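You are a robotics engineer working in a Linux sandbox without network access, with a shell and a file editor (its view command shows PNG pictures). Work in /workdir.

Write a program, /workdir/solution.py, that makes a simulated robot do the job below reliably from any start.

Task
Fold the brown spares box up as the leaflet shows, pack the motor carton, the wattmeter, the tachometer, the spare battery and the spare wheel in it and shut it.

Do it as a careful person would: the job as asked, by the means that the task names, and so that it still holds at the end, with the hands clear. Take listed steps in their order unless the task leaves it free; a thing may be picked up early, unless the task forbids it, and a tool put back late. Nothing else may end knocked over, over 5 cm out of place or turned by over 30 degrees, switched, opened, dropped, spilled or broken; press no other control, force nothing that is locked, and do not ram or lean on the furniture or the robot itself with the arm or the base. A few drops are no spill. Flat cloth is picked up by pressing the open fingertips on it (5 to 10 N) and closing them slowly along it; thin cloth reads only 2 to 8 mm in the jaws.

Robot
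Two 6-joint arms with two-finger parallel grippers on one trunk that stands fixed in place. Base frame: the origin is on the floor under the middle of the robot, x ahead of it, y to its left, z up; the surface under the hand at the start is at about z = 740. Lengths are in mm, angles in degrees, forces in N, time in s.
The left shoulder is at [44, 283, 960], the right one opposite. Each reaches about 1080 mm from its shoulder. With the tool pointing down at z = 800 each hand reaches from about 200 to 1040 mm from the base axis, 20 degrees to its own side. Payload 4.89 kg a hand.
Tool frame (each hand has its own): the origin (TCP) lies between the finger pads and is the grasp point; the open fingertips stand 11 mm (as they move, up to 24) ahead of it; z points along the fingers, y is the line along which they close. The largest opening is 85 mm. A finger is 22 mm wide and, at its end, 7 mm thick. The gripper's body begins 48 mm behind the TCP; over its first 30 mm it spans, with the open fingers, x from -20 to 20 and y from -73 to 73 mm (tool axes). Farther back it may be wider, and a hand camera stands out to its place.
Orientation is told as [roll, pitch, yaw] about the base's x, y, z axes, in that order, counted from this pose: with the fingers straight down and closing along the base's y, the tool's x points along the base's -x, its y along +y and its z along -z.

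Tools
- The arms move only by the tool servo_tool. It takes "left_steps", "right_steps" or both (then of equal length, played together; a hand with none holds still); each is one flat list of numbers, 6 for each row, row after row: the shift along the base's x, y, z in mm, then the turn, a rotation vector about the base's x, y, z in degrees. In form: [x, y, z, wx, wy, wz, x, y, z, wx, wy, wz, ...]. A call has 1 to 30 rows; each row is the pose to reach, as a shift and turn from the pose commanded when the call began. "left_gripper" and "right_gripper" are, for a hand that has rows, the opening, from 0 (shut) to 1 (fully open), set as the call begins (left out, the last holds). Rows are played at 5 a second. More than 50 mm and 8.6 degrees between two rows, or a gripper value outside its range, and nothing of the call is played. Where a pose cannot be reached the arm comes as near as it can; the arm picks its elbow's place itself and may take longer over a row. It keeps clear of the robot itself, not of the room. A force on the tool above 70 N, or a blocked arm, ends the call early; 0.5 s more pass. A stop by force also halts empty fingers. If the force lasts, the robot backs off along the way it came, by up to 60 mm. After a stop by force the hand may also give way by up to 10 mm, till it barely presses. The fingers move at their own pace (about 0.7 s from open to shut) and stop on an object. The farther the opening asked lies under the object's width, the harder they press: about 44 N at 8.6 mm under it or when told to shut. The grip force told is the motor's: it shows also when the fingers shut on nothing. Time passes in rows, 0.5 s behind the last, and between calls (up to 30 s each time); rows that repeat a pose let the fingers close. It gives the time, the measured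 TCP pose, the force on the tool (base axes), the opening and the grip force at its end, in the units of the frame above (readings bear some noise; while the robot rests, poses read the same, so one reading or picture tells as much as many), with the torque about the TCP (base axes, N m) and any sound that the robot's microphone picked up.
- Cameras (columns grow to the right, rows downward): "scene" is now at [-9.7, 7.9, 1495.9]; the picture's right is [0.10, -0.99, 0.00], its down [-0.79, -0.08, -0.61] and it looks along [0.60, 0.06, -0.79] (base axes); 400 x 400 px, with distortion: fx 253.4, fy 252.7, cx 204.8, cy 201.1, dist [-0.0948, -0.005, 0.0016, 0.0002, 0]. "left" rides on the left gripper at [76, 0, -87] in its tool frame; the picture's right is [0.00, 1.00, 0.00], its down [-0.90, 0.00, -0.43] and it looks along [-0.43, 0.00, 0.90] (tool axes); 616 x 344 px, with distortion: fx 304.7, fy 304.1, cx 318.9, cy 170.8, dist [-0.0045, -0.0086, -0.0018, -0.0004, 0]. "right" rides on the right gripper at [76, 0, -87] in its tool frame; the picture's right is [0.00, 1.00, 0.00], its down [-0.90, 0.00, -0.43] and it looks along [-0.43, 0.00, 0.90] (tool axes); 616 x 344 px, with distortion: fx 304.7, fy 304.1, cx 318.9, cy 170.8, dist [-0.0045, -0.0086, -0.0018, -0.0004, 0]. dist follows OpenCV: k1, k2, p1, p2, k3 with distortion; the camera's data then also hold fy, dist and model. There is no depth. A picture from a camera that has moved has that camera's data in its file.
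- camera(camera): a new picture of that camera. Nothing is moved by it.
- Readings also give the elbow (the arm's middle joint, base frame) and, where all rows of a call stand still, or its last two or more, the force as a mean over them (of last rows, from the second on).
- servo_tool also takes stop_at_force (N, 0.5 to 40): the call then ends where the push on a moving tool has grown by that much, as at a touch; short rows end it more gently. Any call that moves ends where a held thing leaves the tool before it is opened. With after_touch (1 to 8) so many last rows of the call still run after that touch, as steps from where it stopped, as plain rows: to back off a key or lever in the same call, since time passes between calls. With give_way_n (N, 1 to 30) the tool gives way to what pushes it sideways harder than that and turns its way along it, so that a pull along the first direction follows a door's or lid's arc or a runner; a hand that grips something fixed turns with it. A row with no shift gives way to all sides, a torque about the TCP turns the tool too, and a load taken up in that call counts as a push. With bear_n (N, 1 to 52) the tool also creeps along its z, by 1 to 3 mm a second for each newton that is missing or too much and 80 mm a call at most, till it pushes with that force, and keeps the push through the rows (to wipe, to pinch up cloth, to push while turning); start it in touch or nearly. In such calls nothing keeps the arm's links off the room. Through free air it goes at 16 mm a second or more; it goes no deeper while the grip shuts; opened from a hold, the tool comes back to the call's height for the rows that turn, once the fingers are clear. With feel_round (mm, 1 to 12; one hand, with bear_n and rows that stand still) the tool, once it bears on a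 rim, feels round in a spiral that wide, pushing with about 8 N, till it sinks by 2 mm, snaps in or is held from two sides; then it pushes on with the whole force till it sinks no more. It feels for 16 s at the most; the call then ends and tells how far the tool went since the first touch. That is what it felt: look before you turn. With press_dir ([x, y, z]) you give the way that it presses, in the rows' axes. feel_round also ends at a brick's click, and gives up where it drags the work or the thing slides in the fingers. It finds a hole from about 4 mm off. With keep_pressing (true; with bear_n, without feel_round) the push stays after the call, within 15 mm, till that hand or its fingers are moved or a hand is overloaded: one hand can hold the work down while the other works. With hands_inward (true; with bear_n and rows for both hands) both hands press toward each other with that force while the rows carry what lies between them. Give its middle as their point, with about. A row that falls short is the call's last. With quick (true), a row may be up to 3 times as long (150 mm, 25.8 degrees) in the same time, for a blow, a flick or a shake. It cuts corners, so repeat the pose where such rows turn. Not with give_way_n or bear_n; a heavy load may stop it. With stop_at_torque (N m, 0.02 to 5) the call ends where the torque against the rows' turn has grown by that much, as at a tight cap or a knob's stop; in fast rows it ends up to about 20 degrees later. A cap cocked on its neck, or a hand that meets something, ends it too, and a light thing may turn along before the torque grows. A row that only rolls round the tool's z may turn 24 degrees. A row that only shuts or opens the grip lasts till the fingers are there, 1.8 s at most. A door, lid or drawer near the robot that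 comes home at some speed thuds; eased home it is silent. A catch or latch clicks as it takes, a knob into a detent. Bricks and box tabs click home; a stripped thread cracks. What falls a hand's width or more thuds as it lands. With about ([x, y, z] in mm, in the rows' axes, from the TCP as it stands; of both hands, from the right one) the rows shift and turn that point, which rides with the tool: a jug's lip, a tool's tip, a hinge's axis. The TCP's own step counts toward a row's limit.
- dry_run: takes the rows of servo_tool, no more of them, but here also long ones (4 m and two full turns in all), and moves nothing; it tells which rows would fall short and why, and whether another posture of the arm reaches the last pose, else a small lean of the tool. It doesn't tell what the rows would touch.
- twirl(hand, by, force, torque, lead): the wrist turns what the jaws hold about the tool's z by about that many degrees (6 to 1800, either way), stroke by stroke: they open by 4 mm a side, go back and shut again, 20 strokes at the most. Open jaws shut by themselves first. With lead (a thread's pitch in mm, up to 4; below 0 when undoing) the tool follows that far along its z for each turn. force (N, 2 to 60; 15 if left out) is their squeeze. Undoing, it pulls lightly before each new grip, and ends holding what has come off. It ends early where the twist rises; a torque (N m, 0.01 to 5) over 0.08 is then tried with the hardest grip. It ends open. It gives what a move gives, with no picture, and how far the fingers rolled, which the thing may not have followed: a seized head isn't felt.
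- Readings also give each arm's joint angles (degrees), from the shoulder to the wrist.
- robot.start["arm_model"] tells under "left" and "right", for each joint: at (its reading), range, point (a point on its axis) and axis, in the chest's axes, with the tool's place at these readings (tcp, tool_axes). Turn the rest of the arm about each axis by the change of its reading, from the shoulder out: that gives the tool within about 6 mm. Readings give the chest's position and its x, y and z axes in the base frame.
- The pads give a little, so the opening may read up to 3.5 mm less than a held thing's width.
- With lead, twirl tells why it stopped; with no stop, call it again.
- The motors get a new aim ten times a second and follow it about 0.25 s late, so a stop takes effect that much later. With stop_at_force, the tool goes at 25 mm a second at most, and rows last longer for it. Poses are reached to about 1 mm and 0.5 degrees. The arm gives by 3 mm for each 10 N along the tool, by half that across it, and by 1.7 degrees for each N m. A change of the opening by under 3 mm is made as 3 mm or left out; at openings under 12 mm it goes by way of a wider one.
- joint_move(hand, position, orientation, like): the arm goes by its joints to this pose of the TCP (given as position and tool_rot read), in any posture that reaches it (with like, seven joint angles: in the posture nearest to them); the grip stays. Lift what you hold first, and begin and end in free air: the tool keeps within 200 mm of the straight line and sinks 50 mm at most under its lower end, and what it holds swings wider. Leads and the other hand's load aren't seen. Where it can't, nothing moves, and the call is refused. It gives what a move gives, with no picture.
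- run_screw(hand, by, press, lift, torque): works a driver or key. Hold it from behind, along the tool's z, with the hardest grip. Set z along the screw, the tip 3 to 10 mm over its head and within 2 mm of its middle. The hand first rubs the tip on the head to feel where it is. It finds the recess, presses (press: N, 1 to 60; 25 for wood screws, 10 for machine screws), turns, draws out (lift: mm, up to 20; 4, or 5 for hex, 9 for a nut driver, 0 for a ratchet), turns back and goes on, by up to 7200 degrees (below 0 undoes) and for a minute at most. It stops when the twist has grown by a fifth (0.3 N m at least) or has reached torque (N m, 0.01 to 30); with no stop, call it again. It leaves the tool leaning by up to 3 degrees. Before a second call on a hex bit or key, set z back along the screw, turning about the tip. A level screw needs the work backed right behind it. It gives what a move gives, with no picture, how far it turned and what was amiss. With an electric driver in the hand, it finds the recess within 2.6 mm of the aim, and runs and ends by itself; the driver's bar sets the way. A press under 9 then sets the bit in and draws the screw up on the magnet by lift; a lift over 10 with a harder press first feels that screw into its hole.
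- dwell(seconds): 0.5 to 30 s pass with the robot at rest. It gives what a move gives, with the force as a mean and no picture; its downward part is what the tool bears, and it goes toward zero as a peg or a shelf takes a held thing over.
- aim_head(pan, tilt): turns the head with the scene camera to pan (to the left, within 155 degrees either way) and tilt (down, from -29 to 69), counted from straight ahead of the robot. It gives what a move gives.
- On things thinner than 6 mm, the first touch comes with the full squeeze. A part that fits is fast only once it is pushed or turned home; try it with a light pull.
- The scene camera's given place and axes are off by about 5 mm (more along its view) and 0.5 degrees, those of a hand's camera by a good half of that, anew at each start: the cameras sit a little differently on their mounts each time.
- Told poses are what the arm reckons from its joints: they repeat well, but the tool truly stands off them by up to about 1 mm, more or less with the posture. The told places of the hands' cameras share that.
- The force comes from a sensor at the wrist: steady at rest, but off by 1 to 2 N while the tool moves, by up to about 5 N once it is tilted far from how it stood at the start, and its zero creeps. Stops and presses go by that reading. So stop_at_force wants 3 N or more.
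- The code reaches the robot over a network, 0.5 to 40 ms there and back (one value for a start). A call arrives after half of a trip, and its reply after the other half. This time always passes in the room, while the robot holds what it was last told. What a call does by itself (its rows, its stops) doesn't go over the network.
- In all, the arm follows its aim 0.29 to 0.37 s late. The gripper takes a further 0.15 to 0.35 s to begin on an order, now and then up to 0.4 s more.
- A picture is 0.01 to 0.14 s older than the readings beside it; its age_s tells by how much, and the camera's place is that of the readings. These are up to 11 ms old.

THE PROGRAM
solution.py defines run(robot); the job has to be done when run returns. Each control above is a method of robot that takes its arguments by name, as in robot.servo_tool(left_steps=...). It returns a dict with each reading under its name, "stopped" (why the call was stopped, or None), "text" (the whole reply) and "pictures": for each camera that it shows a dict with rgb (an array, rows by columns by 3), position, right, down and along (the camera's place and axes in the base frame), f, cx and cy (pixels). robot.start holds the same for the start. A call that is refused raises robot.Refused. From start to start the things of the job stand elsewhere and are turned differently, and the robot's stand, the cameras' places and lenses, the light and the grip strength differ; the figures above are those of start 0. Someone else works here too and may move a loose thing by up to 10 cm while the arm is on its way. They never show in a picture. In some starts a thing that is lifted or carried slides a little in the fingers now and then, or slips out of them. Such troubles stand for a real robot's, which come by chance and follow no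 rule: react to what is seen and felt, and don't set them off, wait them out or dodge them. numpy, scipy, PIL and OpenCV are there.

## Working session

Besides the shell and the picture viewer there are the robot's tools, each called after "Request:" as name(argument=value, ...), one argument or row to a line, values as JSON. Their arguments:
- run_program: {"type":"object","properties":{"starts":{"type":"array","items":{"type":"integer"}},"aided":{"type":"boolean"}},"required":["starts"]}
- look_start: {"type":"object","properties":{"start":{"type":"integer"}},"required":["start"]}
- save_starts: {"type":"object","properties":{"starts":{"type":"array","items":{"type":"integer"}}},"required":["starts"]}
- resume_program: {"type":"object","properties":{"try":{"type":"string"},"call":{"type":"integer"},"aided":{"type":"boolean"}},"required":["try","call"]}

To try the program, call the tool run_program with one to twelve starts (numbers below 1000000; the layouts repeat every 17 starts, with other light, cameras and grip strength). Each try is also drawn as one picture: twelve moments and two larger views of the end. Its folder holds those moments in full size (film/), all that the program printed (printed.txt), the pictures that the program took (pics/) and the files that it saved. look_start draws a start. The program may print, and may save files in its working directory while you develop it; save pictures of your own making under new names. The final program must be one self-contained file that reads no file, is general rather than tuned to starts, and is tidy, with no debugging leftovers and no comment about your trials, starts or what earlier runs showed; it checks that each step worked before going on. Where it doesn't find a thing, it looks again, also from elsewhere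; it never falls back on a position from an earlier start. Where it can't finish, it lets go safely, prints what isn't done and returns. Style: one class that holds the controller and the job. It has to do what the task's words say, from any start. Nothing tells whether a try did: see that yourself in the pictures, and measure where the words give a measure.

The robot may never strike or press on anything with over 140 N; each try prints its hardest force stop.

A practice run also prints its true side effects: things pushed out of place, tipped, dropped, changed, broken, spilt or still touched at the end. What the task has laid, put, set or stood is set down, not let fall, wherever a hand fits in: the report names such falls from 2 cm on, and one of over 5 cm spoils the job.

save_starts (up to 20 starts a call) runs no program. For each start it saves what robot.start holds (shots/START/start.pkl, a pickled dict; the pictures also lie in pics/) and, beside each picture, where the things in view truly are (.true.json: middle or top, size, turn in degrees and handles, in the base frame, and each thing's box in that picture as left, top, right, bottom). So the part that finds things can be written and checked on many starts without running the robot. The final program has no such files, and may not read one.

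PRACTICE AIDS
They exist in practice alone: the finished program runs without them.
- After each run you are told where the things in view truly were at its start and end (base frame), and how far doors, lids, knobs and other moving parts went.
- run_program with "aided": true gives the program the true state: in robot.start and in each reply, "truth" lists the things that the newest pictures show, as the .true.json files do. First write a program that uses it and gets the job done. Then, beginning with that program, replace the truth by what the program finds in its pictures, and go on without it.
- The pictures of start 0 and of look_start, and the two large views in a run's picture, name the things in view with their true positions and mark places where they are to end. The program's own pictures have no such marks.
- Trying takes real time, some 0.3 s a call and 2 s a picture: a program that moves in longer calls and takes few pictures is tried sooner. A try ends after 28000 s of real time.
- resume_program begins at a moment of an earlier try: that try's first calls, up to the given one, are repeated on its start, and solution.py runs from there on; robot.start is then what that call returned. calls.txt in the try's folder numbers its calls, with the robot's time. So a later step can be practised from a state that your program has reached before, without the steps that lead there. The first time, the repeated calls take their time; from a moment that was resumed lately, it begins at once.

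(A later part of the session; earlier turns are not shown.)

```bash
cd /workdir && sed -n 480,1100p sol/core.py
```

```text
        keep = ((pixels > 4).all(1) & (pixels < vec(*cover.shape[::-1]) - 5).all(1)
                & (self.sample(cover, beyond).max(1) < 0.5))
        return np.array(names)[keep], flat[keep], pixels[keep], normals[keep]

    def folded(self, names, flat, angles):
        points = flat.copy()
        for name, (R, t) in self.panel_frames(angles).items():
            points[names == name] = flat[names == name] @ R.T + t
        return points

    def find_edges(self, pic, pixels, normals, reach):
        """Along each normal, the nearest step from card to green board, and whether there is one."""
        offsets = np.arange(-reach - 4, reach + 4.1, 0.5)
        line = pixels[:, None] + normals[:, None] * offsets[:, None]
        red, card, green = (self.sample(pic[kind], line) for kind in ("red", "card", "green"))
        drop = (red[:, 6:-10] - red[:, 10:-6]) * (card[:, 2:-14] > 0.5) * (green[:, 14:-2] > 0.5)
        best = (drop * np.exp(-(offsets[8:-8] / (1.5 * reach)) ** 2)).argmax(1)
        rows = np.arange(len(best))
        window = red[rows[:, None], best[:, None] + np.arange(3, 14)]
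        high, low = window[:, 0], window[:, -1]
        share = np.clip((window - low[:, None]) / np.maximum(high - low, 1)[:, None], 0, 1)
        offset = offsets[best + 3] + 0.5 * (share.sum(1) - 0.5)
        return pixels + normals * offset[:, None], (drop[rows, best] > 6) & (high > 1.25 * low)

    def fit_box(self, pics, doubt=6.0, cameras=(), reaches=(12, 6, 3)):
        """Fits the box's place, its loose creases and these cameras' mounts to the outline in the pictures."""
        loose = list(self.slack)

        def unpack(x):
            return (x[:3], dict(self.angles, **dict(zip(loose, x[3:]))),
                    dict(self.mount, **dict(zip(cameras, x[3 + len(loose):].reshape(-1, 6)))))

        def errors(x):
            place, angles, mounts = unpack(x)
            misses = [((self.project(pic, self.to_world(self.folded(names, flat, angles), place), mounts) - found)
                       * normals).sum(1) for pic, names, flat, found, normals in matches]
            misses = np.concatenate(misses + [np.zeros(0)]) / (reach / 4)
            return np.r_[np.sign(misses) * np.sqrt(np.log1p(misses ** 2)) / 2, (x - prior) / spread]

        x = prior = np.concatenate([self.place, [self.angles[n] for n in loose]] + [self.mount[c] for c in cameras])
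        spread = np.r_[doubt, doubt, doubt / 4, [self.slack[n] for n in loose], [2, 2, 4, 0.3, 0.3, 0.3] * len(cameras)]
        for reach in reaches:
            place, angles, self.mount = unpack(x)
            matches = []
            for pic in pics:
                names, flat, pixels, normals = self.silhouette(pic, place, angles)
                if len(names):
                    found, ok = self.find_edges(pic, pixels, normals, reach)
                    matches.append((pic, names[ok], flat[ok], found[ok], normals[ok]))
            x = least_squares(errors, x, x_scale=spread, max_nfev=8, ftol=1e-3).x
        self.place, self.angles, self.mount = unpack(x)

    def agreement(self, pic, angles=None, panels=PANELS):
        """How many outline points the picture bears out, and at how many it shows bare board."""
        names, _, pixels, normals = self.silhouette(pic, self.place, angles or self.angles)
        chosen = np.isin(names, list(panels))
        if not chosen.any():
            return 0, 0
        pixels, normals = pixels[chosen], normals[chosen]
        found, ok = self.find_edges(pic, pixels, normals, 3)
        bare = self.sample(pic["green"], pixels[:, None] - normals[:, None] * vec(3, 5)[:, None]).min(1) > 0.5
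        return (ok & (np.linalg.norm(found - pixels, axis=1) < 1.8)).sum(), bare.sum()

    def borne_out(self, pic, least=30):
        seen, bare = self.agreement(pic)
        return seen >= least and bare <= 0.2 * seen

    def search_box(self, pic):
        """Tries all places round the last known one, for a box that has been moved."""
        names, flat, _, normals = self.silhouette(pic, self.place, self.angles)
        if not len(names):
            return
        points, normals = self.folded(names, flat, self.angles)[::2], normals[::2]
        shifts = np.array(list(itertools.product(range(-120, 121, 6), range(-120, 121, 6), [0])))
        best = -1, None
        for yaw in np.arange(-30, 31, 2.0):
            pixels = self.project(pic, self.to_world(points, self.place + Z * yaw) + shifts[:, None])
            scores = (self.sample(pic["card"], pixels - 6 * normals) * self.sample(pic["green"], pixels + 6 * normals)).sum(1)
            best = max(best, (scores.max(), tuple(self.place + shifts[scores.argmax()] + Z * yaw)))
        self.place = vec(*best[1])

    def survey(self, hand, views=None):
        """Finds the box anew from above."""
        views = views or [(vec(-60, -55 + 35 * SIDE_OF[hand], 220), 0), (vec(0, 60, 220), -90), (vec(-30, -120, 300), 0)]
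        place, angles = self.place, self.angles
        for tip, twist in views:
            pic = self.picture_from(hand, tip, twist)
            for wide in (False, True):
                if wide:
                    self.search_box(pic)
                self.fit_box([pic], 10)
                if self.borne_out(pic):
                    return pic
                self.place, self.angles = place, angles
        raise RuntimeError("the box is not to be seen as it should be")

    def confirm(self, hand):
        """A last close look before a touch: takes up a small creep and tells a larger move."""
        pic = self.picture(hand)
        self.fit_box([pic], 0.7, reaches=(5, 3))
        seen, bare = self.agreement(pic)
        if bare > 8 + 0.5 * seen:
            raise RuntimeError("the box has moved")

    def find_spare(self, pic, name, floor=None):
        """Where a spare lies (x, y, yaw), from the patch of its colour that has its size; None if not seen."""
        (low, high), least, (length, width, height), *_ = SPARES[name]
        hue, saturation, value = cv2.split(pic["hsv"])
        mask = (((hue - low) % 360 < high - low) & (saturation > least) & (value > 0.12)).astype(np.uint8)
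        mask = cv2.morphologyEx(cv2.morphologyEx(mask, cv2.MORPH_OPEN, np.ones((3, 3))), cv2.MORPH_CLOSE, np.ones((7, 7)))
        is_wheel = length == width
        corners = np.array(list(itertools.product((-length / 2, length / 2), (-width / 2, width / 2), (0, -height))))
        corners[:, 2] *= not is_wheel
        best, least_misfit = None, 14
        for contour in cv2.findContours(mask, cv2.RETR_EXTERNAL, cv2.CHAIN_APPROX_SIMPLE)[0]:
            hull = cv2.convexHull(contour)[:, 0]
            if cv2.contourArea(hull) < 120 or hull.min() < 1 or (hull > vec(*mask.shape[::-1]) - 2).any():
                continue
            middle = self.onto_plane(pic, hull, self.board_z + height).mean(0)
            if self.board_margin(middle) < -140 or self.to_box(middle, self.board[0])[0] < -self.board[1][0] - 30:
                continue
            top = (self.floor_under(middle) if floor is None else floor) + height
            seen = self.onto_plane(pic, hull, top)
            (x, y), size, yaw = cv2.minAreaRect(seen[:, :2].astype(np.float32))
            yaw += 90 * (size[0] < size[1])
            axes, middle = turn(Z * yaw), vec(x, y, top)
            for _ in range(3):
                model = self.onto_plane(pic, self.project(pic, corners @ axes.T + middle), top) @ axes
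                misses = np.array([(seen @ axes).min(0) - model.min(0), (seen @ axes).max(0) - model.max(0)])
                middle = middle + axes @ misses.mean(0)
            misfit = np.abs(misses[1] - misses[0]).max()
            if is_wheel:
                tyre = middle + 19 * np.array([[cos(a), sin(a), 0] for a in range(0, 360, 30)])
                misfit += 30 * (np.median(self.sample(saturation * value, self.project(pic, tyre))) > 0.1)
            if misfit < least_misfit:
                best, least_misfit = vec(*middle[:2], yaw), misfit
        return best

    def floor_under(self, point):
        """The height of what a spare rests on there: the box's base, the board or the table."""
        if (np.abs(self.to_box(point)[:2]) < 95).all():
            return self.board_z + CARD
        return self.board_z - BOARD * (self.board_margin(point) < -12)

    def note_spares(self, pic):
        found = {name: self.find_spare(pic, name) for name in SPARES}
        found = {name: place for name, place in found.items() if place is not None}
        self.spares.update(found)
        return found

    # ------------------------------------------------------------------ getting to know the bench

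    def find_blank(self):
        pics = [self.picture(camera, self.robot.start) for camera in self.robot.start["pictures"]]
        score, self.place = self.match_blank(pics)
        pan, tilt = self.state["head pan, tilt"]
        for swing in (0, 35, -35):
            if score > 1.0:
                return
            for hand in HANDS:
                aside = self.to_box(self.shoulder[hand] + vec(380, 0, 120)), self.pose_of(*self.home[hand])[1]
                self.move(hand, [aside], step=45, hold=1)
            self.state = self.robot.aim_head(pan=pan + swing, tilt=tilt)
            pics += [self.picture("scene")]
            score, self.place = self.match_blank(pics[3:])
        if score <= 1.0:
            raise RuntimeError("the blank is not to be seen")

    def study_bench(self):
        """Finds the blank, the board and the spares, and learns how the hands' cameras sit."""
        self.find_blank()
        first = self.picture_from("right", vec(-60, -90, 220))
        self.search_box(first)
        self.fit_box([first], 10)
        pics = [first] + [self.picture_from("right", tip, twist) for tip, twist in (
            (vec(0, -250, 190), 90), (vec(-60, -330, 150), 0), (vec(-60, 60, 110), 0), (vec(0, 20, 190), -90))]
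        self.travel("right", (vec(0, 0, CARD + 25), DOWN), 0)
        if not self.move("right", [(vec(0, 0, -12), DOWN)], step=3, stop_at_force=4):
            raise RuntimeError("the blank was not felt")
        felt = self.tip("right")[2] - CARD
        self.board_z += felt if abs(felt) > 3 else 0
        self.shift("right", 90 * Z)
        views = [(vec(-40, 60, 190), 0), (vec(0, 60, 190), -90), (vec(30, 290, 190), -90), (vec(20, 290, 200), 0)]
        if self.strain("left", [(tip, tool(twist)) for tip, twist in views]) > 10:
            self.front_hand, views = "right", views[2:]
        pics += [self.picture_from(self.front_hand, tip, twist) for tip, twist in views]
        self.fit_box(pics, 20, cameras=HANDS)
        if not all(self.borne_out(pic) for pic in pics[:2] + pics[4:5]):
            raise RuntimeError("the pictures do not agree on the blank's place")
        self.measure_board(pics)
        for pic in pics[-2:]:
            self.note_spares(pic)

    # ------------------------------------------------------------------ folding

    @staticmethod
    def crease(name):
        _, point, out, _ = PANELS[name]
        return vec(*point, 0), vec(*out, 0)

    @staticmethod
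    def edge_tool(out, camera):
        """A tool whose fingers stand side by side along an edge; camera is +1 for outward, -1 for inward."""
        return np.column_stack([camera * out, np.cross(-Z, camera * out), -Z])

    def over_edge(self, crease, out, length, camera, opening=60, gap=7):
        R = turn(Z * 4) @ turn(-1.5 * out) @ self.edge_tool(out, camera)
        return holding(crease + out * (length + gap) + 10 * Z, R, vec(-camera * PAD, 0, finger_end(opening)))

    def lift_edge(self, hand, crease, out, length, camera, top, push, opening=60, gap=7):
        """Raises a flat panel: one finger presses on its edge and lifts it by friction, the other goes under."""
        R0 = self.edge_tool(out, camera)
        span = opening + 7
        first, second = (vec(-camera * PAD, -camera * s * span / 2, finger_end(opening)) for s in (1, -1))

        def axes(yaw, roll):
            return turn(Z * yaw) @ turn(out * roll) @ R0

        tip, R = self.over_edge(crease, out, length, camera, opening, gap)
        self.move(hand, [(tip, R)])
        edge = self.to_world(crease + out * length + np.cross(Z, out) * span / 2)
        if self.move(hand, [(tip - 2 * out - 16 * Z, R)], step=2, stop_at_force=3):
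            if (self.aim(hand)[0] + R @ first)[2] > 2.2:
                raise RuntimeError("the finger came down on something")
        elif self.board_margin(edge) > -8:
            self.move(hand, [(tip - 2 * out - 9.2 * Z, R)], hold=1)
        self.stay(hand, hold=8 + gap // 3, bear_n=push, press_dir=(turn(Z * self.place[2]) @ -out).tolist())
        start = self.aim(hand)[0] + R @ first
        if not -9 < (start - crease) @ out - length < 5:
            raise RuntimeError("the edge was not where it was seen")

        def arc(a):
            return start + length * (out * (cos(a) - 1) + Z * sin(a))

        rise = 8.5
        over, roll = np.degrees(np.arcsin(rise / length)), np.degrees(rise / span) - 1.5
        path = [holding(arc(over * k) - 0.7 * k * out, axes(4, (roll + 1.5) * k - 1.5), first)
                for k in np.linspace(0, 1, 7)[1:]]
        path += [holding(arc(over) - 0.7 * out, axes(yaw, roll), first) for yaw in (3, 2, 1, 0, -0.5)]
        under = path[-1][0] + path[-1][1] @ second
        path += [holding(under, axes(yaw, roll), second) for yaw in (-2, -4, -6)]

        def carry(a0, a1):
            return [holding(under + arc(a) - arc(over), axes(-6, roll), second) for a in np.linspace(a0, a1, 7)[1:]]

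        self.move(hand, path + carry(over, min(22, top)), hold=1)
        if self.force(hand) @ out < 2.5:
            raise RuntimeError("the edge slipped off the finger")
        if top > 22:
            self.move(hand, carry(22, top))

    def overfold_poses(self, crease, out, length, camera, angles):
        """The fingers' flanks push the panel's outer face to these angles."""
        R, flank, r = self.edge_tool(out, camera), vec(-camera * PAD, 0, finger_end(60)), 0.72 * length
        points = [out * (length * cos(a) + 1.5) + Z * min(length * sin(a) - 8, r) if a <= 90 else
                  out * (r * cos(a) + 1.5 * sin(a)) + Z * (r * sin(a) + 1.5 - 1.5 * cos(a)) for a in angles]
        return [holding(crease + p, R, flank) for p in points]

    def hold_for(self, worker, work, opening, spot, region, force, sweep=(), lean=20):
        """Brings the worker to the first of its poses and the other hand down on the card."""
        box = np.concatenate([self.box_balls()] + [self.box_balls(**state) for state in sweep])
        pose = self.plan_pin(OTHER[worker], spot, region, self.hand_balls(worker, work, opening), box, lean)
        self.travel(worker, work[0], opening)
        self.pin(OTHER[worker], pose, force)
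        self.confirm(worker)

    def fold_panel(self, name, along, length, camera, most, rest, spot, region, force, tries):
        """Stands up a side, a wing or the flap. It is folded too far and held, as it springs back."""
< truncated lines 269-344 >
...min((1, -1), key=lambda way: max(self.strain(
            self.front_hand, [self.press_pose(way, 0, 10), self.press_pose(way, PITCH, 30)]), -25))

    def fold_front_wall(self, tries):
        hand = self.front_hand
        crease, out = self.crease("front wall")
        self.survey(hand)
        way = self.easier_way()
        up, kink, swing, down = self.roll_poses(way)
        work = [self.over_edge(crease, out, 112.5, 1, 44)] + up[::2] + kink[::2] + swing[::3] + down[::2]
        work += [self.press_pose(way, 23, 16), self.press_pose(way, PITCH, 10)]
        self.hold_for(hand, work, 54, vec(0, -50, CARD), ((-40, 70), (-80, -20)), 25)
        self.stay(hand, 44)
        self.lift_edge(hand, crease, out, 112.5, 1, 45, 8 + 1.5 * tries, opening=44)
        self.move(hand, up, step=12)
        self.move(hand, kink, 54, step=6)
        self.move(hand, swing)
        self.move(hand, down[:3], step=6)
        for pose in down[3:]:
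            self.move(hand, [pose], step=6)
        for opening in (44, 34, 24, 15, 6):
            tip = vec(-15 * way, 98.5 - max(opening, 9) / 2, 8 - finger_end(opening))
            self.move(hand, [(tip, down[-1][1])], opening, hold=1)
        self.lock_tabs(hand, way)
        for name, angle in (("near side", 89), ("far side", 89), ("near front ear", 90), ("far front ear", 90),
                            ("front wall", 89.5), ("wall top", 87), ("inner wall", 92)):
            self.angles[name] = angle
            self.slack.pop(name, None)
        self.move(hand, [self.press_pose(way, 20, 65), self.press_pose(way, 0, 85)])
        self.shift(hand, 10 * Z)
        self.unpin()

    def lock_tabs(self, hand, way):
        """A light pinch brings the tabs over their slots; the palm then presses them home."""
        self.clicks = 0
        self.move(hand, [self.press_pose(way, 0, 12), self.press_pose(way, 0, 16)], 11, hold=1)
        for u, pinch in ((-30, 4), (-50, 2), (-10, 6), (-30, 0)):
            self.move(hand, [self.press_pose(way, PITCH, 18, u)], hold=1)
            self.stay(hand, pinch, hold=4)
            for z in (8, 0, -6, -10, -14, -18):
                self.move(hand, [self.press_pose(way, PITCH, z, u)], step=4, hold=1)
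                if self.clicks >= 2 or self.force(hand)[2] > 46:
                    break
            self.stay(hand, 14)
            self.move(hand, [self.press_pose(way, PITCH, 28, u)], hold=1)
            if self.clicks >= 2:
                self.move(hand, [self.press_pose(way, PITCH, 30, u)], 40, hold=3)
                return
        raise RuntimeError("the tabs did not click home")

    def under_lid(self, angle, lean, overlap, length):
        """The fingers' flanks under the lid's far edge, with the lid and the back wall at this angle."""
        edge = self.crease("back wall")[0] + length * (Z * sin(angle) - V * cos(angle))
        return holding(edge, tool(-90, lean), vec(PAD, 0, finger_end(60) - overlap))

    def raise_lid(self, length, most, seconds, gap, spot, region, tries):
        """Lifts the lid by its far edge, carries it up with the back wall, and lets it sink back gently."""
        crease, out = self.crease("back wall")
        self.survey("right")
        start = np.degrees(29 / length)
        under = [self.under_lid(start + a, lean, overlap, length - 1.5)
                 for a, lean, overlap in ((1, 15, 11), (2, 30, 12), (3, 50, 13), (5, 50, 22))]
        arc = [self.under_lid(a, lean, 28, length - 1.5) for a, lean in (
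            (20, 50), (30, 50), (40, 50), (50, 45), (60, 38), (70, 30), (80, 25), (90, 20), (most, 18))]
        work = [self.over_edge(crease, out, length, -1, gap=gap)] + arc[::2]
        self.hold_for("right", work, 60, spot, region, 25, [{"back_wall": a} for a in (60, 80, most + 3)])
        self.lift_edge("right", crease, out, length, -1, start, 8.5 + 1.5 * tries, gap=gap)
        self.move("right", under, step=10)
        self.move("right", arc, step=25, hold=int(5 * seconds))
        pic = self.picture("right")
        ground = self.project(pic, self.to_world(np.array(list(itertools.product(
            range(-70, 71, 10), range(-320, -189, 10), [0])), float)))
        raised = self.sample(pic["green"], ground).sum() > self.sample(pic["card"], ground).sum()
        self.move("right", arc[-2::-1], step=25)
        self.move("right", [(vec(0, -length - 150, 70), arc[0][1])], step=25)
        if not raised:
            raise RuntimeError("the lid did not come up")
        self.unpin()

    def fold_back_wall(self, tries):
        self.raise_lid(281.5, 100, 1, 7, vec(0, -25, CARD), ((-30, 60), (-40, 30)), tries)
        self.angles.update({"back wall": 30, "lid": 4})
        self.slack.update({"back wall": 10, "lid": 5})

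    def lay_lid_back(self, tries):
        """The wings and the flap can only be creased against the board."""
        crease = self.crease("back wall")[0]
        arc = [(crease + vec(0, 10 * sin(a) - 205 * cos(a), 205 * sin(a) + CARD), tool(0, 20 * (1 - a / 70)))
               for a in range(70, -1, -10)]
        work = self.hand_balls("right", arc, 0)
        pose = self.plan_pin("left", vec(0, -25, CARD), ((-30, 60), (-40, 30)), work, self.box_balls())
        self.travel("right", arc[0], 0)
        self.pin("left", pose, 20)
        self.move("right", arc, step=25, hold=15)
        self.angles.update({"back wall": 1, "lid": 1.5})
        self.slack.update({"back wall": 1, "lid": 1.5})
        self.shift("right", vec(0, -15, 110))
        self.unpin()

    def fold_wing(self, name, tries):
        near = name == "near wing"
        spot = vec(10 if near else -10, -195, CARD)
        region = ((-15, 45) if near else (-55, 15), (-215, -180))
        self.fold_panel(name, -268, 45, 1 if near else -1, 163, 94, spot, region, 33, tries)

    def fold_flap(self, tries):
        """The flap is left short of square, so that it bears on the front wall and keeps the lid shut."""
        self.fold_panel("flap", 0, 45, 1, 117, 68, vec(0, -235, CARD), ((-45, 45), (-245, -205)), 33, tries)

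    def stand_lid_up(self, tries):
        self.raise_lid(237, 96, 4, 28, vec(0, -25, CARD), ((-30, 60), (-40, 30)), tries)
        self.angles.update({"back wall": 35, "lid": 7})
        self.slack.update({"back wall": 10, "lid": 5})

    # ------------------------------------------------------------------ moving the box on the board

    def best_place(self, needs, room):
        """The place on the board from which these poses are in easy reach, with these zones free of spares."""
        middle, half = self.board
        spares = [vec(x, y, self.board_z) + turn(Z * yaw) @ (vec(a, b, 0) * SPARES[name][3] / 2)
                  for name, (x, y, yaw) in self.spares.items() if not self.is_inside(name)
                  for a in (-1, -0.5, 0, 0.5, 1) for b in (-1, 0, 1)]
        spares = np.array(spares + [vec(9999, 0, 0)])

        def crowding(place, zones):
            u, v, _ = self.to_box(spares, place).T
            return sum(((np.abs(u) < width) & (v > back) & (v < front)).sum() for width, back, front in zones)

        def cost(place):
            strain = sum(max(self.strain(hand, [pose], place) + 25, 0) ** 2 for hand, pose in needs)
            on_the_way = sum(crowding(self.place + (place - self.place) * k, room[:2]) for k in (0.33, 0.66))
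            return strain + 1e4 * (crowding(place, room) + on_the_way) + np.sum((place - self.place)[:2] ** 2) / 50

        places = [vec(*self.to_world(vec(a, b, 0), middle)[:2], middle[2])
                  for a in np.arange(102 - half[0], 31, 12) for b in np.arange(390 - half[1], half[1] - 110, 15)]
        best = min(places, key=cost)
        return best if cost(best) + 300 < cost(self.place) else self.place

    def slide_box(self, place):
        """Takes the box by its near side and slides it over the board."""
        if place is self.place:
            return
        self.survey("right")
        R = tool(90)
        self.travel("right", (vec(-93, -25, 80), R), 50)
        self.confirm("right")
        if self.move("right", [(vec(-93, -25, 24), R)], step=8, stop_at_force=8):
            raise RuntimeError("the fingers did not get astride the side")
        self.move("right", [(vec(-91.5, -25, 24), R)], 0, hold=4)
        if not 1 < self.opening("right") < 9:
            self.stay("right", 40)
            raise RuntimeError("the side was not gripped")
        self.place = place
        self.make_room("right", [(vec(-91.5, -25, z), R) for z in (24, 100)], 40)
        self.move("right", [(vec(-91.5, -25, 24), R)], step=15, spin=2, hold=1)
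        self.stay("right", 40)
        self.shift("right", 70 * Z)

    def lean_to_shoulder(self, hand, point, lean):
        way = unit((self.to_box(self.shoulder[hand]) - point) * vec(1, 1, 0))
        return hand, (point, tool(0, -way[1] * lean, way[0] * lean))

    def make_room_for_walls(self, tries):
        front = self.front_hand
        needs = [("right", (vec(165, -25, 5), DOWN)), ("right", (vec(133, -135, 22), DOWN)),
                 ("right", (vec(-133, -135, 22), DOWN)), ("right", (vec(0, -397, 5), tool(-90))),
                 (front, (vec(133, 135, 22), DOWN)), (front, (vec(0, 230, 5), tool(-90))),
                 (front, self.press_pose(self.easier_way(), PITCH, 30)), self.lean_to_shoulder("left", vec(0, -25, 5), 20)]
        self.slide_box(self.best_place(needs, [(150, -380, 160), (96, 0, 216), (45, 0, 250), (165, 0, 160)]))

    def make_room_for_lid(self, tries):
        needs = [("right", (vec(152, -268, 5), DOWN)), ("right", (vec(-152, -268, 5), DOWN)),
                 ("right", (vec(0, -397, 5), tool(90))), ("right", (vec(0, -397, 5), tool(-90))),
                 self.lean_to_shoulder("left", vec(0, -235, 5), 15), ("left", (vec(35, -49, 5), tool(-90)))]
        self.slide_box(self.best_place(needs, [(100, -380, 106), (140, -330, -150), (170, -420, -150)]))

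    # ------------------------------------------------------------------ packing

    def spare_in_box(self, name):
        x, y, yaw = self.spares[name]
        return self.to_box(vec(x, y, self.board_z)), yaw - self.place[2]

    def is_inside(self, name):
        return name in self.spares and (np.abs(self.spare_in_box(name)[0][:2]) < 90).all()

    def survey_tray(self):
        views = [(vec(0, 70, 170), -90), (vec(-20, 110, 230), -90), (vec(-60, 40, 250), 0)]
        return self.survey(self.front_hand, views)

    def seek_spare(self, name):
        hand = self.front_hand
        for tip in (vec(0, 260, 220), vec(0, 80, 220), vec(110, 260, 220), vec(-90, 330, 220), vec(30, 420, 220)):
            if self.strain(hand, [(tip, tool(-90))]) < 10 and name in self.note_spares(self.picture_from(hand, tip, -90)):
                return
        raise RuntimeError(f"the {name} is not to be seen")

    def grasp_pose(self, name, z):
        """The hand and its pose over a spare: the fingers close across it, clear of its neighbours."""
        middle, yaw = self.spare_in_box(name)
        length, width, _ = SPARES[name][3]
        others = [self.box_balls()]
        for other in self.spares.keys() - {name}:
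            centre, way = self.spare_in_box(other)
            a, b, _ = SPARES[other][3]
            others.append([np.r_[centre + turn(Z * way) @ U * k * (a - b) / 2 + 10 * Z, b / 2] for k in (-1, 0, 1)])
        others = np.concatenate(others)
        twists = np.arange(-90, 91, 15) if length == width else wrap(yaw, 180) + vec(-180, 0, 180)

        def cost(choice):
            hand, twist = choice
            pose = middle + 4 * Z, tool(twist)
            clear = self.gap(self.hand_balls(hand, [pose], width + 14), others)
            return (10 * max(self.strain(hand, [pose]), 0) + 20 * max(4 - clear, 0) + 100 * (hand != self.front_hand)
                    + abs(twist + 45) / 10 + 5 * max(abs(twist) - 120, 0))

        hand, twist = min(itertools.product(HANDS, twists), key=cost)
        return hand, (middle + z * Z, tool(twist))

    def pick_spare(self, name):
        """Returns the hand that holds the spare and how high its tip is over the spare's underside."""
        _, width, height = SPARES[name][3]
        for _ in range(4):
            if name not in self.spares:
                self.seek_spare(name)
            hand, over = self.grasp_pose(name, 85)
            self.travel(hand, over, FULL)
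            last = self.spares.pop(name)
            if name in self.note_spares(self.picture(hand)) and np.linalg.norm((self.spares[name] - last)[:2]) < 20:
                break
        else:
            raise RuntimeError(f"the {name} does not keep its place")
        floor = self.floor_under(vec(*self.spares[name][:2], 0)) - self.board_z
        again, (tip, R) = self.grasp_pose(name, floor + 4)
        if again != hand:
            raise RuntimeError(f"the {name} is out of this hand's reach")
        self.move(hand, [(vec(*tip[:2], 80), R)], width + (10 if self.is_inside(name) else 20), hold=2)
        self.move(hand, [(tip + Z * (height + 6), R)], step=15)
        if self.move(hand, [(tip, R)], step=5, stop_at_force=7):
            if self.tip(hand)[2] > max(floor, 0) + 9:
                raise RuntimeError(f"a finger came down on the {name}")
            self.shift(hand, 3 * Z)
        self.stay(hand, 0, hold=5)
        if min(abs(self.opening(hand) - side + 1) for side in (width, height)) > 4.5:
            self.stay(hand, width + 12)
            raise RuntimeError(f"the {name} was not gripped squarely")
        return hand, self.tip(hand)[2] - floor

    def set_down(self, hand, pose, clearance=7):
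        """Lowers what the hand holds to this pose or till it rests, lets go and rises."""
        tip, R = pose
        self.move(hand, [(tip + 14 * Z, R)], step=12, stop_at_force=10)
        for _ in range(3):
            touched = self.move(hand, [(tip - 5 * Z, R)], step=3, stop_at_force=6)
            if not touched or self.tip(hand)[2] < tip[2] + 3:
                break
        rest = self.tip(hand)[2] - tip[2]
        self.stay(hand, self.opening(hand) + clearance)
        self.shift(hand, (80 - self.tip(hand)[2]) * Z)
        return rest

    def pack_spare(self, name, tries):
        *_, berth, way = SPARES[name]
        hand, grip_height = self.pick_spare(name)
        held = self.opening(hand)
        del self.spares[name]
        R = tool(-way)
        lost = self.travel(hand, (vec(*berth, 80), R), height=80)
        if lost or self.opening(hand) < held - 14:
            raise RuntimeError(f"the {name} slipped from the fingers")
        self.picture(hand)
        self.set_down(hand, (vec(*berth, CARD + grip_height), R))
        self.spares[name] = vec(*self.to_world(vec(*berth, 0))[:2], way + self.place[2])

    def spread_meters(self, tries):
        """Pushes the two meters to the sides, which opens a berth between them."""
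        hand, R = self.front_hand, tool(-90)
        self.travel(hand, (vec(0, -49, 34), R), 0)
        if self.move(hand, [(vec(0, -49, 9), R)], step=5, stop_at_force=7):
```

```bash
cd /workdir && cat dev/wrap.py && cat dev/mk.py && ls runs | tail -20
```

```text
# ---------------- development wrapper
import pickle, base64, traceback, time
np.set_printoptions(precision=1, suppress=True, linewidth=220)
KEEP = ('shoulder', 'home', 'mount', 'board_z', 'board', 'place', 'angles', 'slack', 'spares', 'front_hand', 'pinning')
SHORT = lambda n: ''.join(w[0] for w in n.replace('brown spares box ', '').split()).upper()
class Dev(BoxPacker):
    def __init__(s, robot):
        s.log = open('log.txt', 'w'); s.T = {}; s.first = 0
        if RESUME:
            st = pickle.loads(base64.b64decode(RESUME))
            if 'arm_model' not in robot.start:
                robot.start['arm_model'] = {h: {'point': [[0, 0, 0]]} for h in HANDS}
        super().__init__(robot)
        if RESUME:
            s.first = st.pop('index'); s.__dict__.update(st)
    def say(s, *a): print(*a, file=s.log, flush=True)
    def truth(s, r):
        T = {t['name']: t for t in r.get('truth', []) or []}
        s.T.update(T); b = T.get('brown spares box')
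        out = ''
        if b:
            out = 'err%s tilt%s ' % (vec(*(s.place[:2] - b['centre'][:2]), wrap(s.place[2] - b['yaw'] - 180)), b['tilt'])
        out += ' '.join('%s=%.0f' % (SHORT(n), t['now']) for n, t in sorted(T.items()) if 'now' in t and abs(t['now']) >= 0.5)
        return out
    def move(s, hand, path, opening=None, **k):
        try:
            return super().move(hand, path, opening, **k)
        finally:
            fr = traceback.extract_stack(limit=6)
            who = [f.name for f in fr if f.name not in ('move', 'stay', 'shift', 'travel')][-1]
            extra = [l[:110] for l in s.state['text'].split('\n') if not l.startswith(('time_s', 'left_', 'right_', 'chest', 'head', 'left joints', 'right joints', 'truth', 'stops so far', 'hardest press'))]
            s.say('%3d %5.1f %-14s %s tip%s F%s o%.1f' % (s.robot._n, s.state['time_s'], who[:14], hand[0].upper(), s.tip(hand), s.force(hand), s.opening(hand)), *extra, '|', s.truth(s.state))
    def picture(s, camera, reply=None):
        s.last = reply or s.robot.camera(camera=camera)
        s.say('%3d PIC %s' % (s.robot._n, camera))
        return super().picture(camera, s.last)
    def fit_box(s, pics, *a, **k):
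        super().fit_box(pics, *a, **k)
        s.say('    FIT', s.place, tuple(map(int, s.agreement(pics[0]))), ' '.join('%s=%.0f' % (SHORT(n), s.angles[n]) for n in s.slack), '|', s.truth(s.last))
    def note_spares(s, pic):
        f = super().note_spares(pic); s.truth(s.last)
        s.say('    SPARES', *['%s%s' % (m.split()[-1][:4], s.spare_in_box(m)[0][:2]) + ('e%s' % np.r_[p[:2] - s.T[m]['centre'][:2], wrap(p[2] - s.T[m]['yaw'], 180)] if m in s.T else '') for m, p in f.items()])
        return f
    def plan_pin(s, *a, **k):
        p = super().plan_pin(*a, **k); s.say('    PIN', a[0], p[0], tool_angles(p[1]), 'strain %.0f' % s.strain(a[0], [p])); return p
    def best_place(s, *a):
        p = super().best_place(*a); s.say('    PLACE', p, s.to_box(vec(*p[:2], 0))[:2]); return p
    def steps(s):
        s.names = [x[0] for x in super().steps()]
        return super().steps()[s.first:LAST]
    def attempt(s, what, step, *args):
        i = s.names.index(what) if what in s.names else -1
        st = {k: getattr(s, k) for k in KEEP if hasattr(s, k)}; st['index'] = i
        pickle.dump((s.robot._n, st), open('state%02d.pkl' % i, 'wb'))
        s.say('==== %d %s (call %d)' % (i, what, s.robot._n))
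        def logged(*a):
            try: return step(*a)
            except Exception as e:
                s.say('!!!!', repr(e)); raise
        return super().attempt(what, logged, *args)
def run(robot):
    d = Dev(robot)
    d.run()
    print('t=%.0f' % d.state['time_s'])
"""mk.py [last=N] [from=rundir:index] [final] -> solution.py"""
import sys,pickle,base64,glob
a=dict(x.split('=') if '=' in x else (x,1) for x in sys.argv[1:])
src=open('/workdir/sol/core.py').read()
if 'final' not in a:
    res=''
    if 'from' in a:
        d,i=a['from'].split(':'); d=glob.glob(f'/workdir/runs/{d}*')[0]
        n,st=pickle.load(open(glob.glob(f'{d}/**/state{int(i):02d}.pkl',recursive=True)[0],'rb'))
        res=base64.b64encode(pickle.dumps(st)).decode(); print('resume',d.split('/')[-1],'call',n)
    src+=f'\n\nRESUME = {res!r}\nLAST = {a.get("last")}\n'+open('/workdir/dev/wrap.py').read()
    if 'extra' in a: src+=open(a['extra']).read()
open('/workdir/solution.py','w').write(src)
028_start1
029_start1
030_start1
031_start1
032_start1
033_start1
034_start1
035_start1
036_start1
037_start1
038_start0
038_start13
038_start14
038_start16
038_start4
038_start7
039_start0
039_start1
039_start13
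039_start4
```

```bash
cd /workdir && sed -n 745,828p sol/core.py
```

```text
    def fold_panel(self, name, along, length, camera, most, rest, spot, region, force, tries):
        """Stands up a side, a wing or the flap. It is folded too far and held, as it springs back."""
        crease, out = self.crease(name)
        crease = crease + along * V
        self.survey("right")
        work = [self.over_edge(crease, out, length, camera)]
        work += self.overfold_poses(crease, out, length, camera, np.linspace(45, most, 6))
        sweep = [{name: a} for a in (45, 90, 125, most)]
        self.hold_for("right", work, 60, spot, region, force, sweep, lean=25 if "side" in name else 20)
        self.lift_edge("right", crease, out, length, camera, 45, 11 + 1.5 * tries)
        self.move("right", self.overfold_poses(crease, out, length, camera, np.linspace(55, most, 12)), hold=25)
        if np.linalg.norm(self.force("right")) < 1.0 and most > 120:
            print(f"The {name} gave little resistance.")
        self.move("right", self.overfold_poses(crease, out, length, camera, np.linspace(most, 50, 6)[1:]))
        self.angles[name], self.slack[name] = rest, 4
        self.shift("right", 8 * out)
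        self.unpin()

    def fold_side(self, name, tries):
        near = name == "near side"
        spot = vec(35 if near else -30, 65, CARD)
        region = ((0, 70) if near else (-70, 0), (20, 85))
        self.fold_panel(name, -25, 54, 1 if near else -1, 152, 85, spot, region, 28, tries)
        for ear in PANELS:
            if PANELS[ear][0] == name:
                self.angles[ear], self.slack[ear] = -10, 5

    @staticmethod
    def ear_poses(su, sv, angles):
        poses = []
        for a in angles:
            along, behind = sv * V * cos(a) - su * U * sin(a), su * U * cos(a) + sv * V * sin(a)
            standoff = PAD * abs(behind[0]) + 9 * abs(behind[1]) + 1.5
            poses.append((vec(su * 96, sv * 94.5, 22) + 41 * along + standoff * behind, DOWN))
        return poses

    def fold_ears(self, end, tries):
        sv = 1 if end == "front" else -1
        hand = self.front_hand if end == "front" else "right"
        self.survey(hand)
        arcs = {su: self.ear_poses(su, sv, np.linspace(0, 150, 14)) for su in (-1, 1)}
        starts = {su: (arc[0][0] + su * 24 * U, DOWN) for su, arc in arcs.items()}
        work = [starts[-1], starts[1]] + arcs[-1][::3] + arcs[1][::3]
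        work += [(tip + 65 * Z, R) for tip, R in work]
        spot = vec(0, -65 if hand == "left" else 30 * -sv, CARD)
        self.hold_for(hand, work, 0, spot, ((-50, 60), (-70, 70)), 20)
        for su, name in ((-1, f"near {end} ear"), (1, f"far {end} ear")):
            if su > 0:
                self.travel(hand, starts[su])
            self.move(hand, arcs[su], step=12, hold=15)
            self.move(hand, self.ear_poses(su, sv, np.linspace(150, 50, 6)[1:]), step=20)
            self.angles[name] = 83
        self.shift(hand, 75 * Z)
        self.unpin()

    @staticmethod
    def roll_poses(way):
        """Pushing the front wall up, kinking its top inward, turning one finger inside, and going down there."""
        R = tool(-90)
        up = [holding(vec(0, v, z), R, vec(-PAD, 0, finger_end(44)))
              for v, z in ((175, 72), (150, 88), (125, 96), (98, 98), (85, 96))]
        kink = [holding(vec(0, v, z), R, vec(-PAD, 0, finger_end(54)))
                for v, z in ((85, 96), (72, 90), (60, 80), (53, 70), (49, 62))]
        inner = vec(0, -27 * way, finger_end(54))
        a, b = kink[-1][0] + R @ inner, vec(-15 * way, 57, 62)
        swing = [holding(a + (b - a) * k, tool(90 * k * way - 90), inner) for k in np.linspace(0, 1, 13)[1:]]
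        down = [holding(vec(-15 * way, v, z), tool(90 * way - 90, -lean), inner) for v, z, lean in (
            (57, 62, 8), (57, 60, 16), (55, 55, 20), (51, 45, 18), (48, 33, 12), (46, 22, 6), (45, 10, 0))]
        return up, kink, swing, down

    @staticmethod
    def press_pose(way, pitch, z, u=-30):
        """The fingers astride the double wall, pitched along it so that the palm bears on its top."""
        return holding(vec(u * way, 92.3, z), tool(90 * way - 90, 0, pitch * way), vec(-PAD, 0, 0))

    def easier_way(self):
        """+1 if the hand had better turn its camera to the near side for the front wall, -1 for the far side."""
        return min((1, -1), key=lambda way: max(self.strain(
            self.front_hand, [self.press_pose(way, 0, 10), self.press_pose(way, PITCH, 30)]), -25))

    def fold_front_wall(self, tries):
        hand = self.front_hand
        crease, out = self.crease("front wall")
```

```bash
cd /workdir && sed -n 1096,1200p sol/core.py
```

```text
    def spread_meters(self, tries):
        """Pushes the two meters to the sides, which opens a berth between them."""
        hand, R = self.front_hand, tool(-90)
        self.travel(hand, (vec(0, -49, 34), R), 0)
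        if self.move(hand, [(vec(0, -49, 9), R)], step=5, stop_at_force=7):
            raise RuntimeError("the fingers did not get between the meters")
        self.move(hand, [(vec(u, -49, 9), R) for u in (-26, 26, 0)], step=8)
        self.shift(hand, 70 * Z)

    def look_into_tray(self, tries):
        print(self.note_spares(self.survey_tray()).keys())

    # ------------------------------------------------------------------ shutting

    @staticmethod
    def on_lid(angle):
        """The leaning fingers on the lid's outer face, with the lid this far from shut."""
        point = vec(0, -96.5, RIM) + V * (150 * cos(angle) - 1.5 * sin(angle)) + Z * (150 * sin(angle) + 1.5 * cos(angle))
        return holding(point, tool(-90, 45), vec(PAD if angle > 45 else -PAD, 0, 0))

    def shut_lid(self, tries):
        """The right hand brings the lid over; the left stops the box from sliding and tucks the flap in."""
        self.survey_tray()

        def front(v, z, lean):
            return holding(vec(0, v, z), tool(-90, -lean), vec(-PAD, 0, 0))

        arc = [self.under_lid(a, lean, 25, 237) for a, lean in (
            (12, 50), (20, 50), (35, 50), (50, 50), (60, 48), (70, 45), (80, 45), (90, 45), (100, 45))]
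        self.travel("left", front(100, 18, 32), 0)
        self.travel("right", (vec(0, -390, 12), arc[0][1]), 0)
        self.move("right", [(vec(0, -320, 12), arc[0][1])], step=15)
        self.move("right", arc, step=25)
        self.move("right", [self.on_lid(a) for a in (70, 60, 50, 40, 30, 20)], step=12, hold=2)
        self.move("left", [front(120, 60, 20), front(115, 59, 8), front(84, 59, 8)], step=8, hold=2)
        self.move("right", [self.on_lid(a) for a in (15, 12, 9)], step=4, hold=1)
        self.move("left", [front(125, 62, 20)], step=15)
        self.move("right", [self.on_lid(a) for a in (4, 0, -1.5)], step=3, hold=25)
        self.shift("right", 60 * Z)
        self.angles.update({"back wall": 88, "lid": 92, "flap": 86, "near back ear": 90, "far back ear": 90})
        self.slack = {"back wall": 2, "lid": 5}
        self.survey("right", [(vec(0, 10, 140), 90), (vec(-60, 0, 200), 0)])
        if self.angles["back wall"] + self.angles["lid"] < 176:
            raise RuntimeError("the lid has not stayed shut")

    # ------------------------------------------------------------------ the job

    def withdraw(self):
        """Takes both hands up and off the work."""
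        for hand in sorted(HANDS, key=lambda h: h == self.pinning):
            self.take_stock(hand)
            if self.tip(hand)[2] < 100:
                self.shift(hand, (110 - self.tip(hand)[2]) * Z)
        self.pinning = None

    def attempt(self, what, step, *args):
        for tries in range(3):
            try:
                return step(*args, tries)
            except (RuntimeError, self.robot.Refused) as trouble:
                print(f"Trying to {what}: {trouble}.")
                self.withdraw()
        raise RuntimeError(f"could not {what}")

    def steps(self):
        return [
            ("find the blank", lambda tries: self.study_bench()),
            ("fold the near side", self.fold_side, "near side"),
            ("make room for the walls", self.make_room_for_walls),
            ("fold the far side", self.fold_side, "far side"),
            ("fold the front ears", self.fold_ears, "front"),
            ("fold the back ears", self.fold_ears, "back"),
            ("fold and lock the front wall", self.fold_front_wall),
            ("make room for the lid", self.make_room_for_lid),
            ("fold the back wall", self.fold_back_wall),
            ("lay the lid back", self.lay_lid_back),
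            ("fold the near wing", self.fold_wing, "near wing"),
            ("fold the far wing", self.fold_wing, "far wing"),
            ("fold the flap", self.fold_flap),
            ("stand the lid up", self.stand_lid_up),
            ("look into the box", self.look_into_tray),
            ("pack the motor carton", self.pack_spare, "motor carton"),
            ("pack the wattmeter", self.pack_spare, "wattmeter"),
            ("pack the tachometer", self.pack_spare, "tachometer"),
            ("spread the meters", self.spread_meters),
            ("pack the spare battery", self.pack_spare, "spare battery"),
            ("pack the spare wheel", self.pack_spare, "spare wheel"),
            ("check the packing", self.look_into_tray),
            ("shut the lid", self.shut_lid),
        ]

    def run(self):
        steps = self.steps()
        try:
            while steps:
                self.attempt(*steps[0])
                steps.pop(0)
            print("The box is folded, packed and shut.")
        except (RuntimeError, self.robot.Refused) as trouble:
            print(f"Stopped: {trouble}. Not done: {', '.join(step[0] for step in steps)}.")
        self.withdraw()


def run(robot):
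    BoxPacker(robot).run()
```

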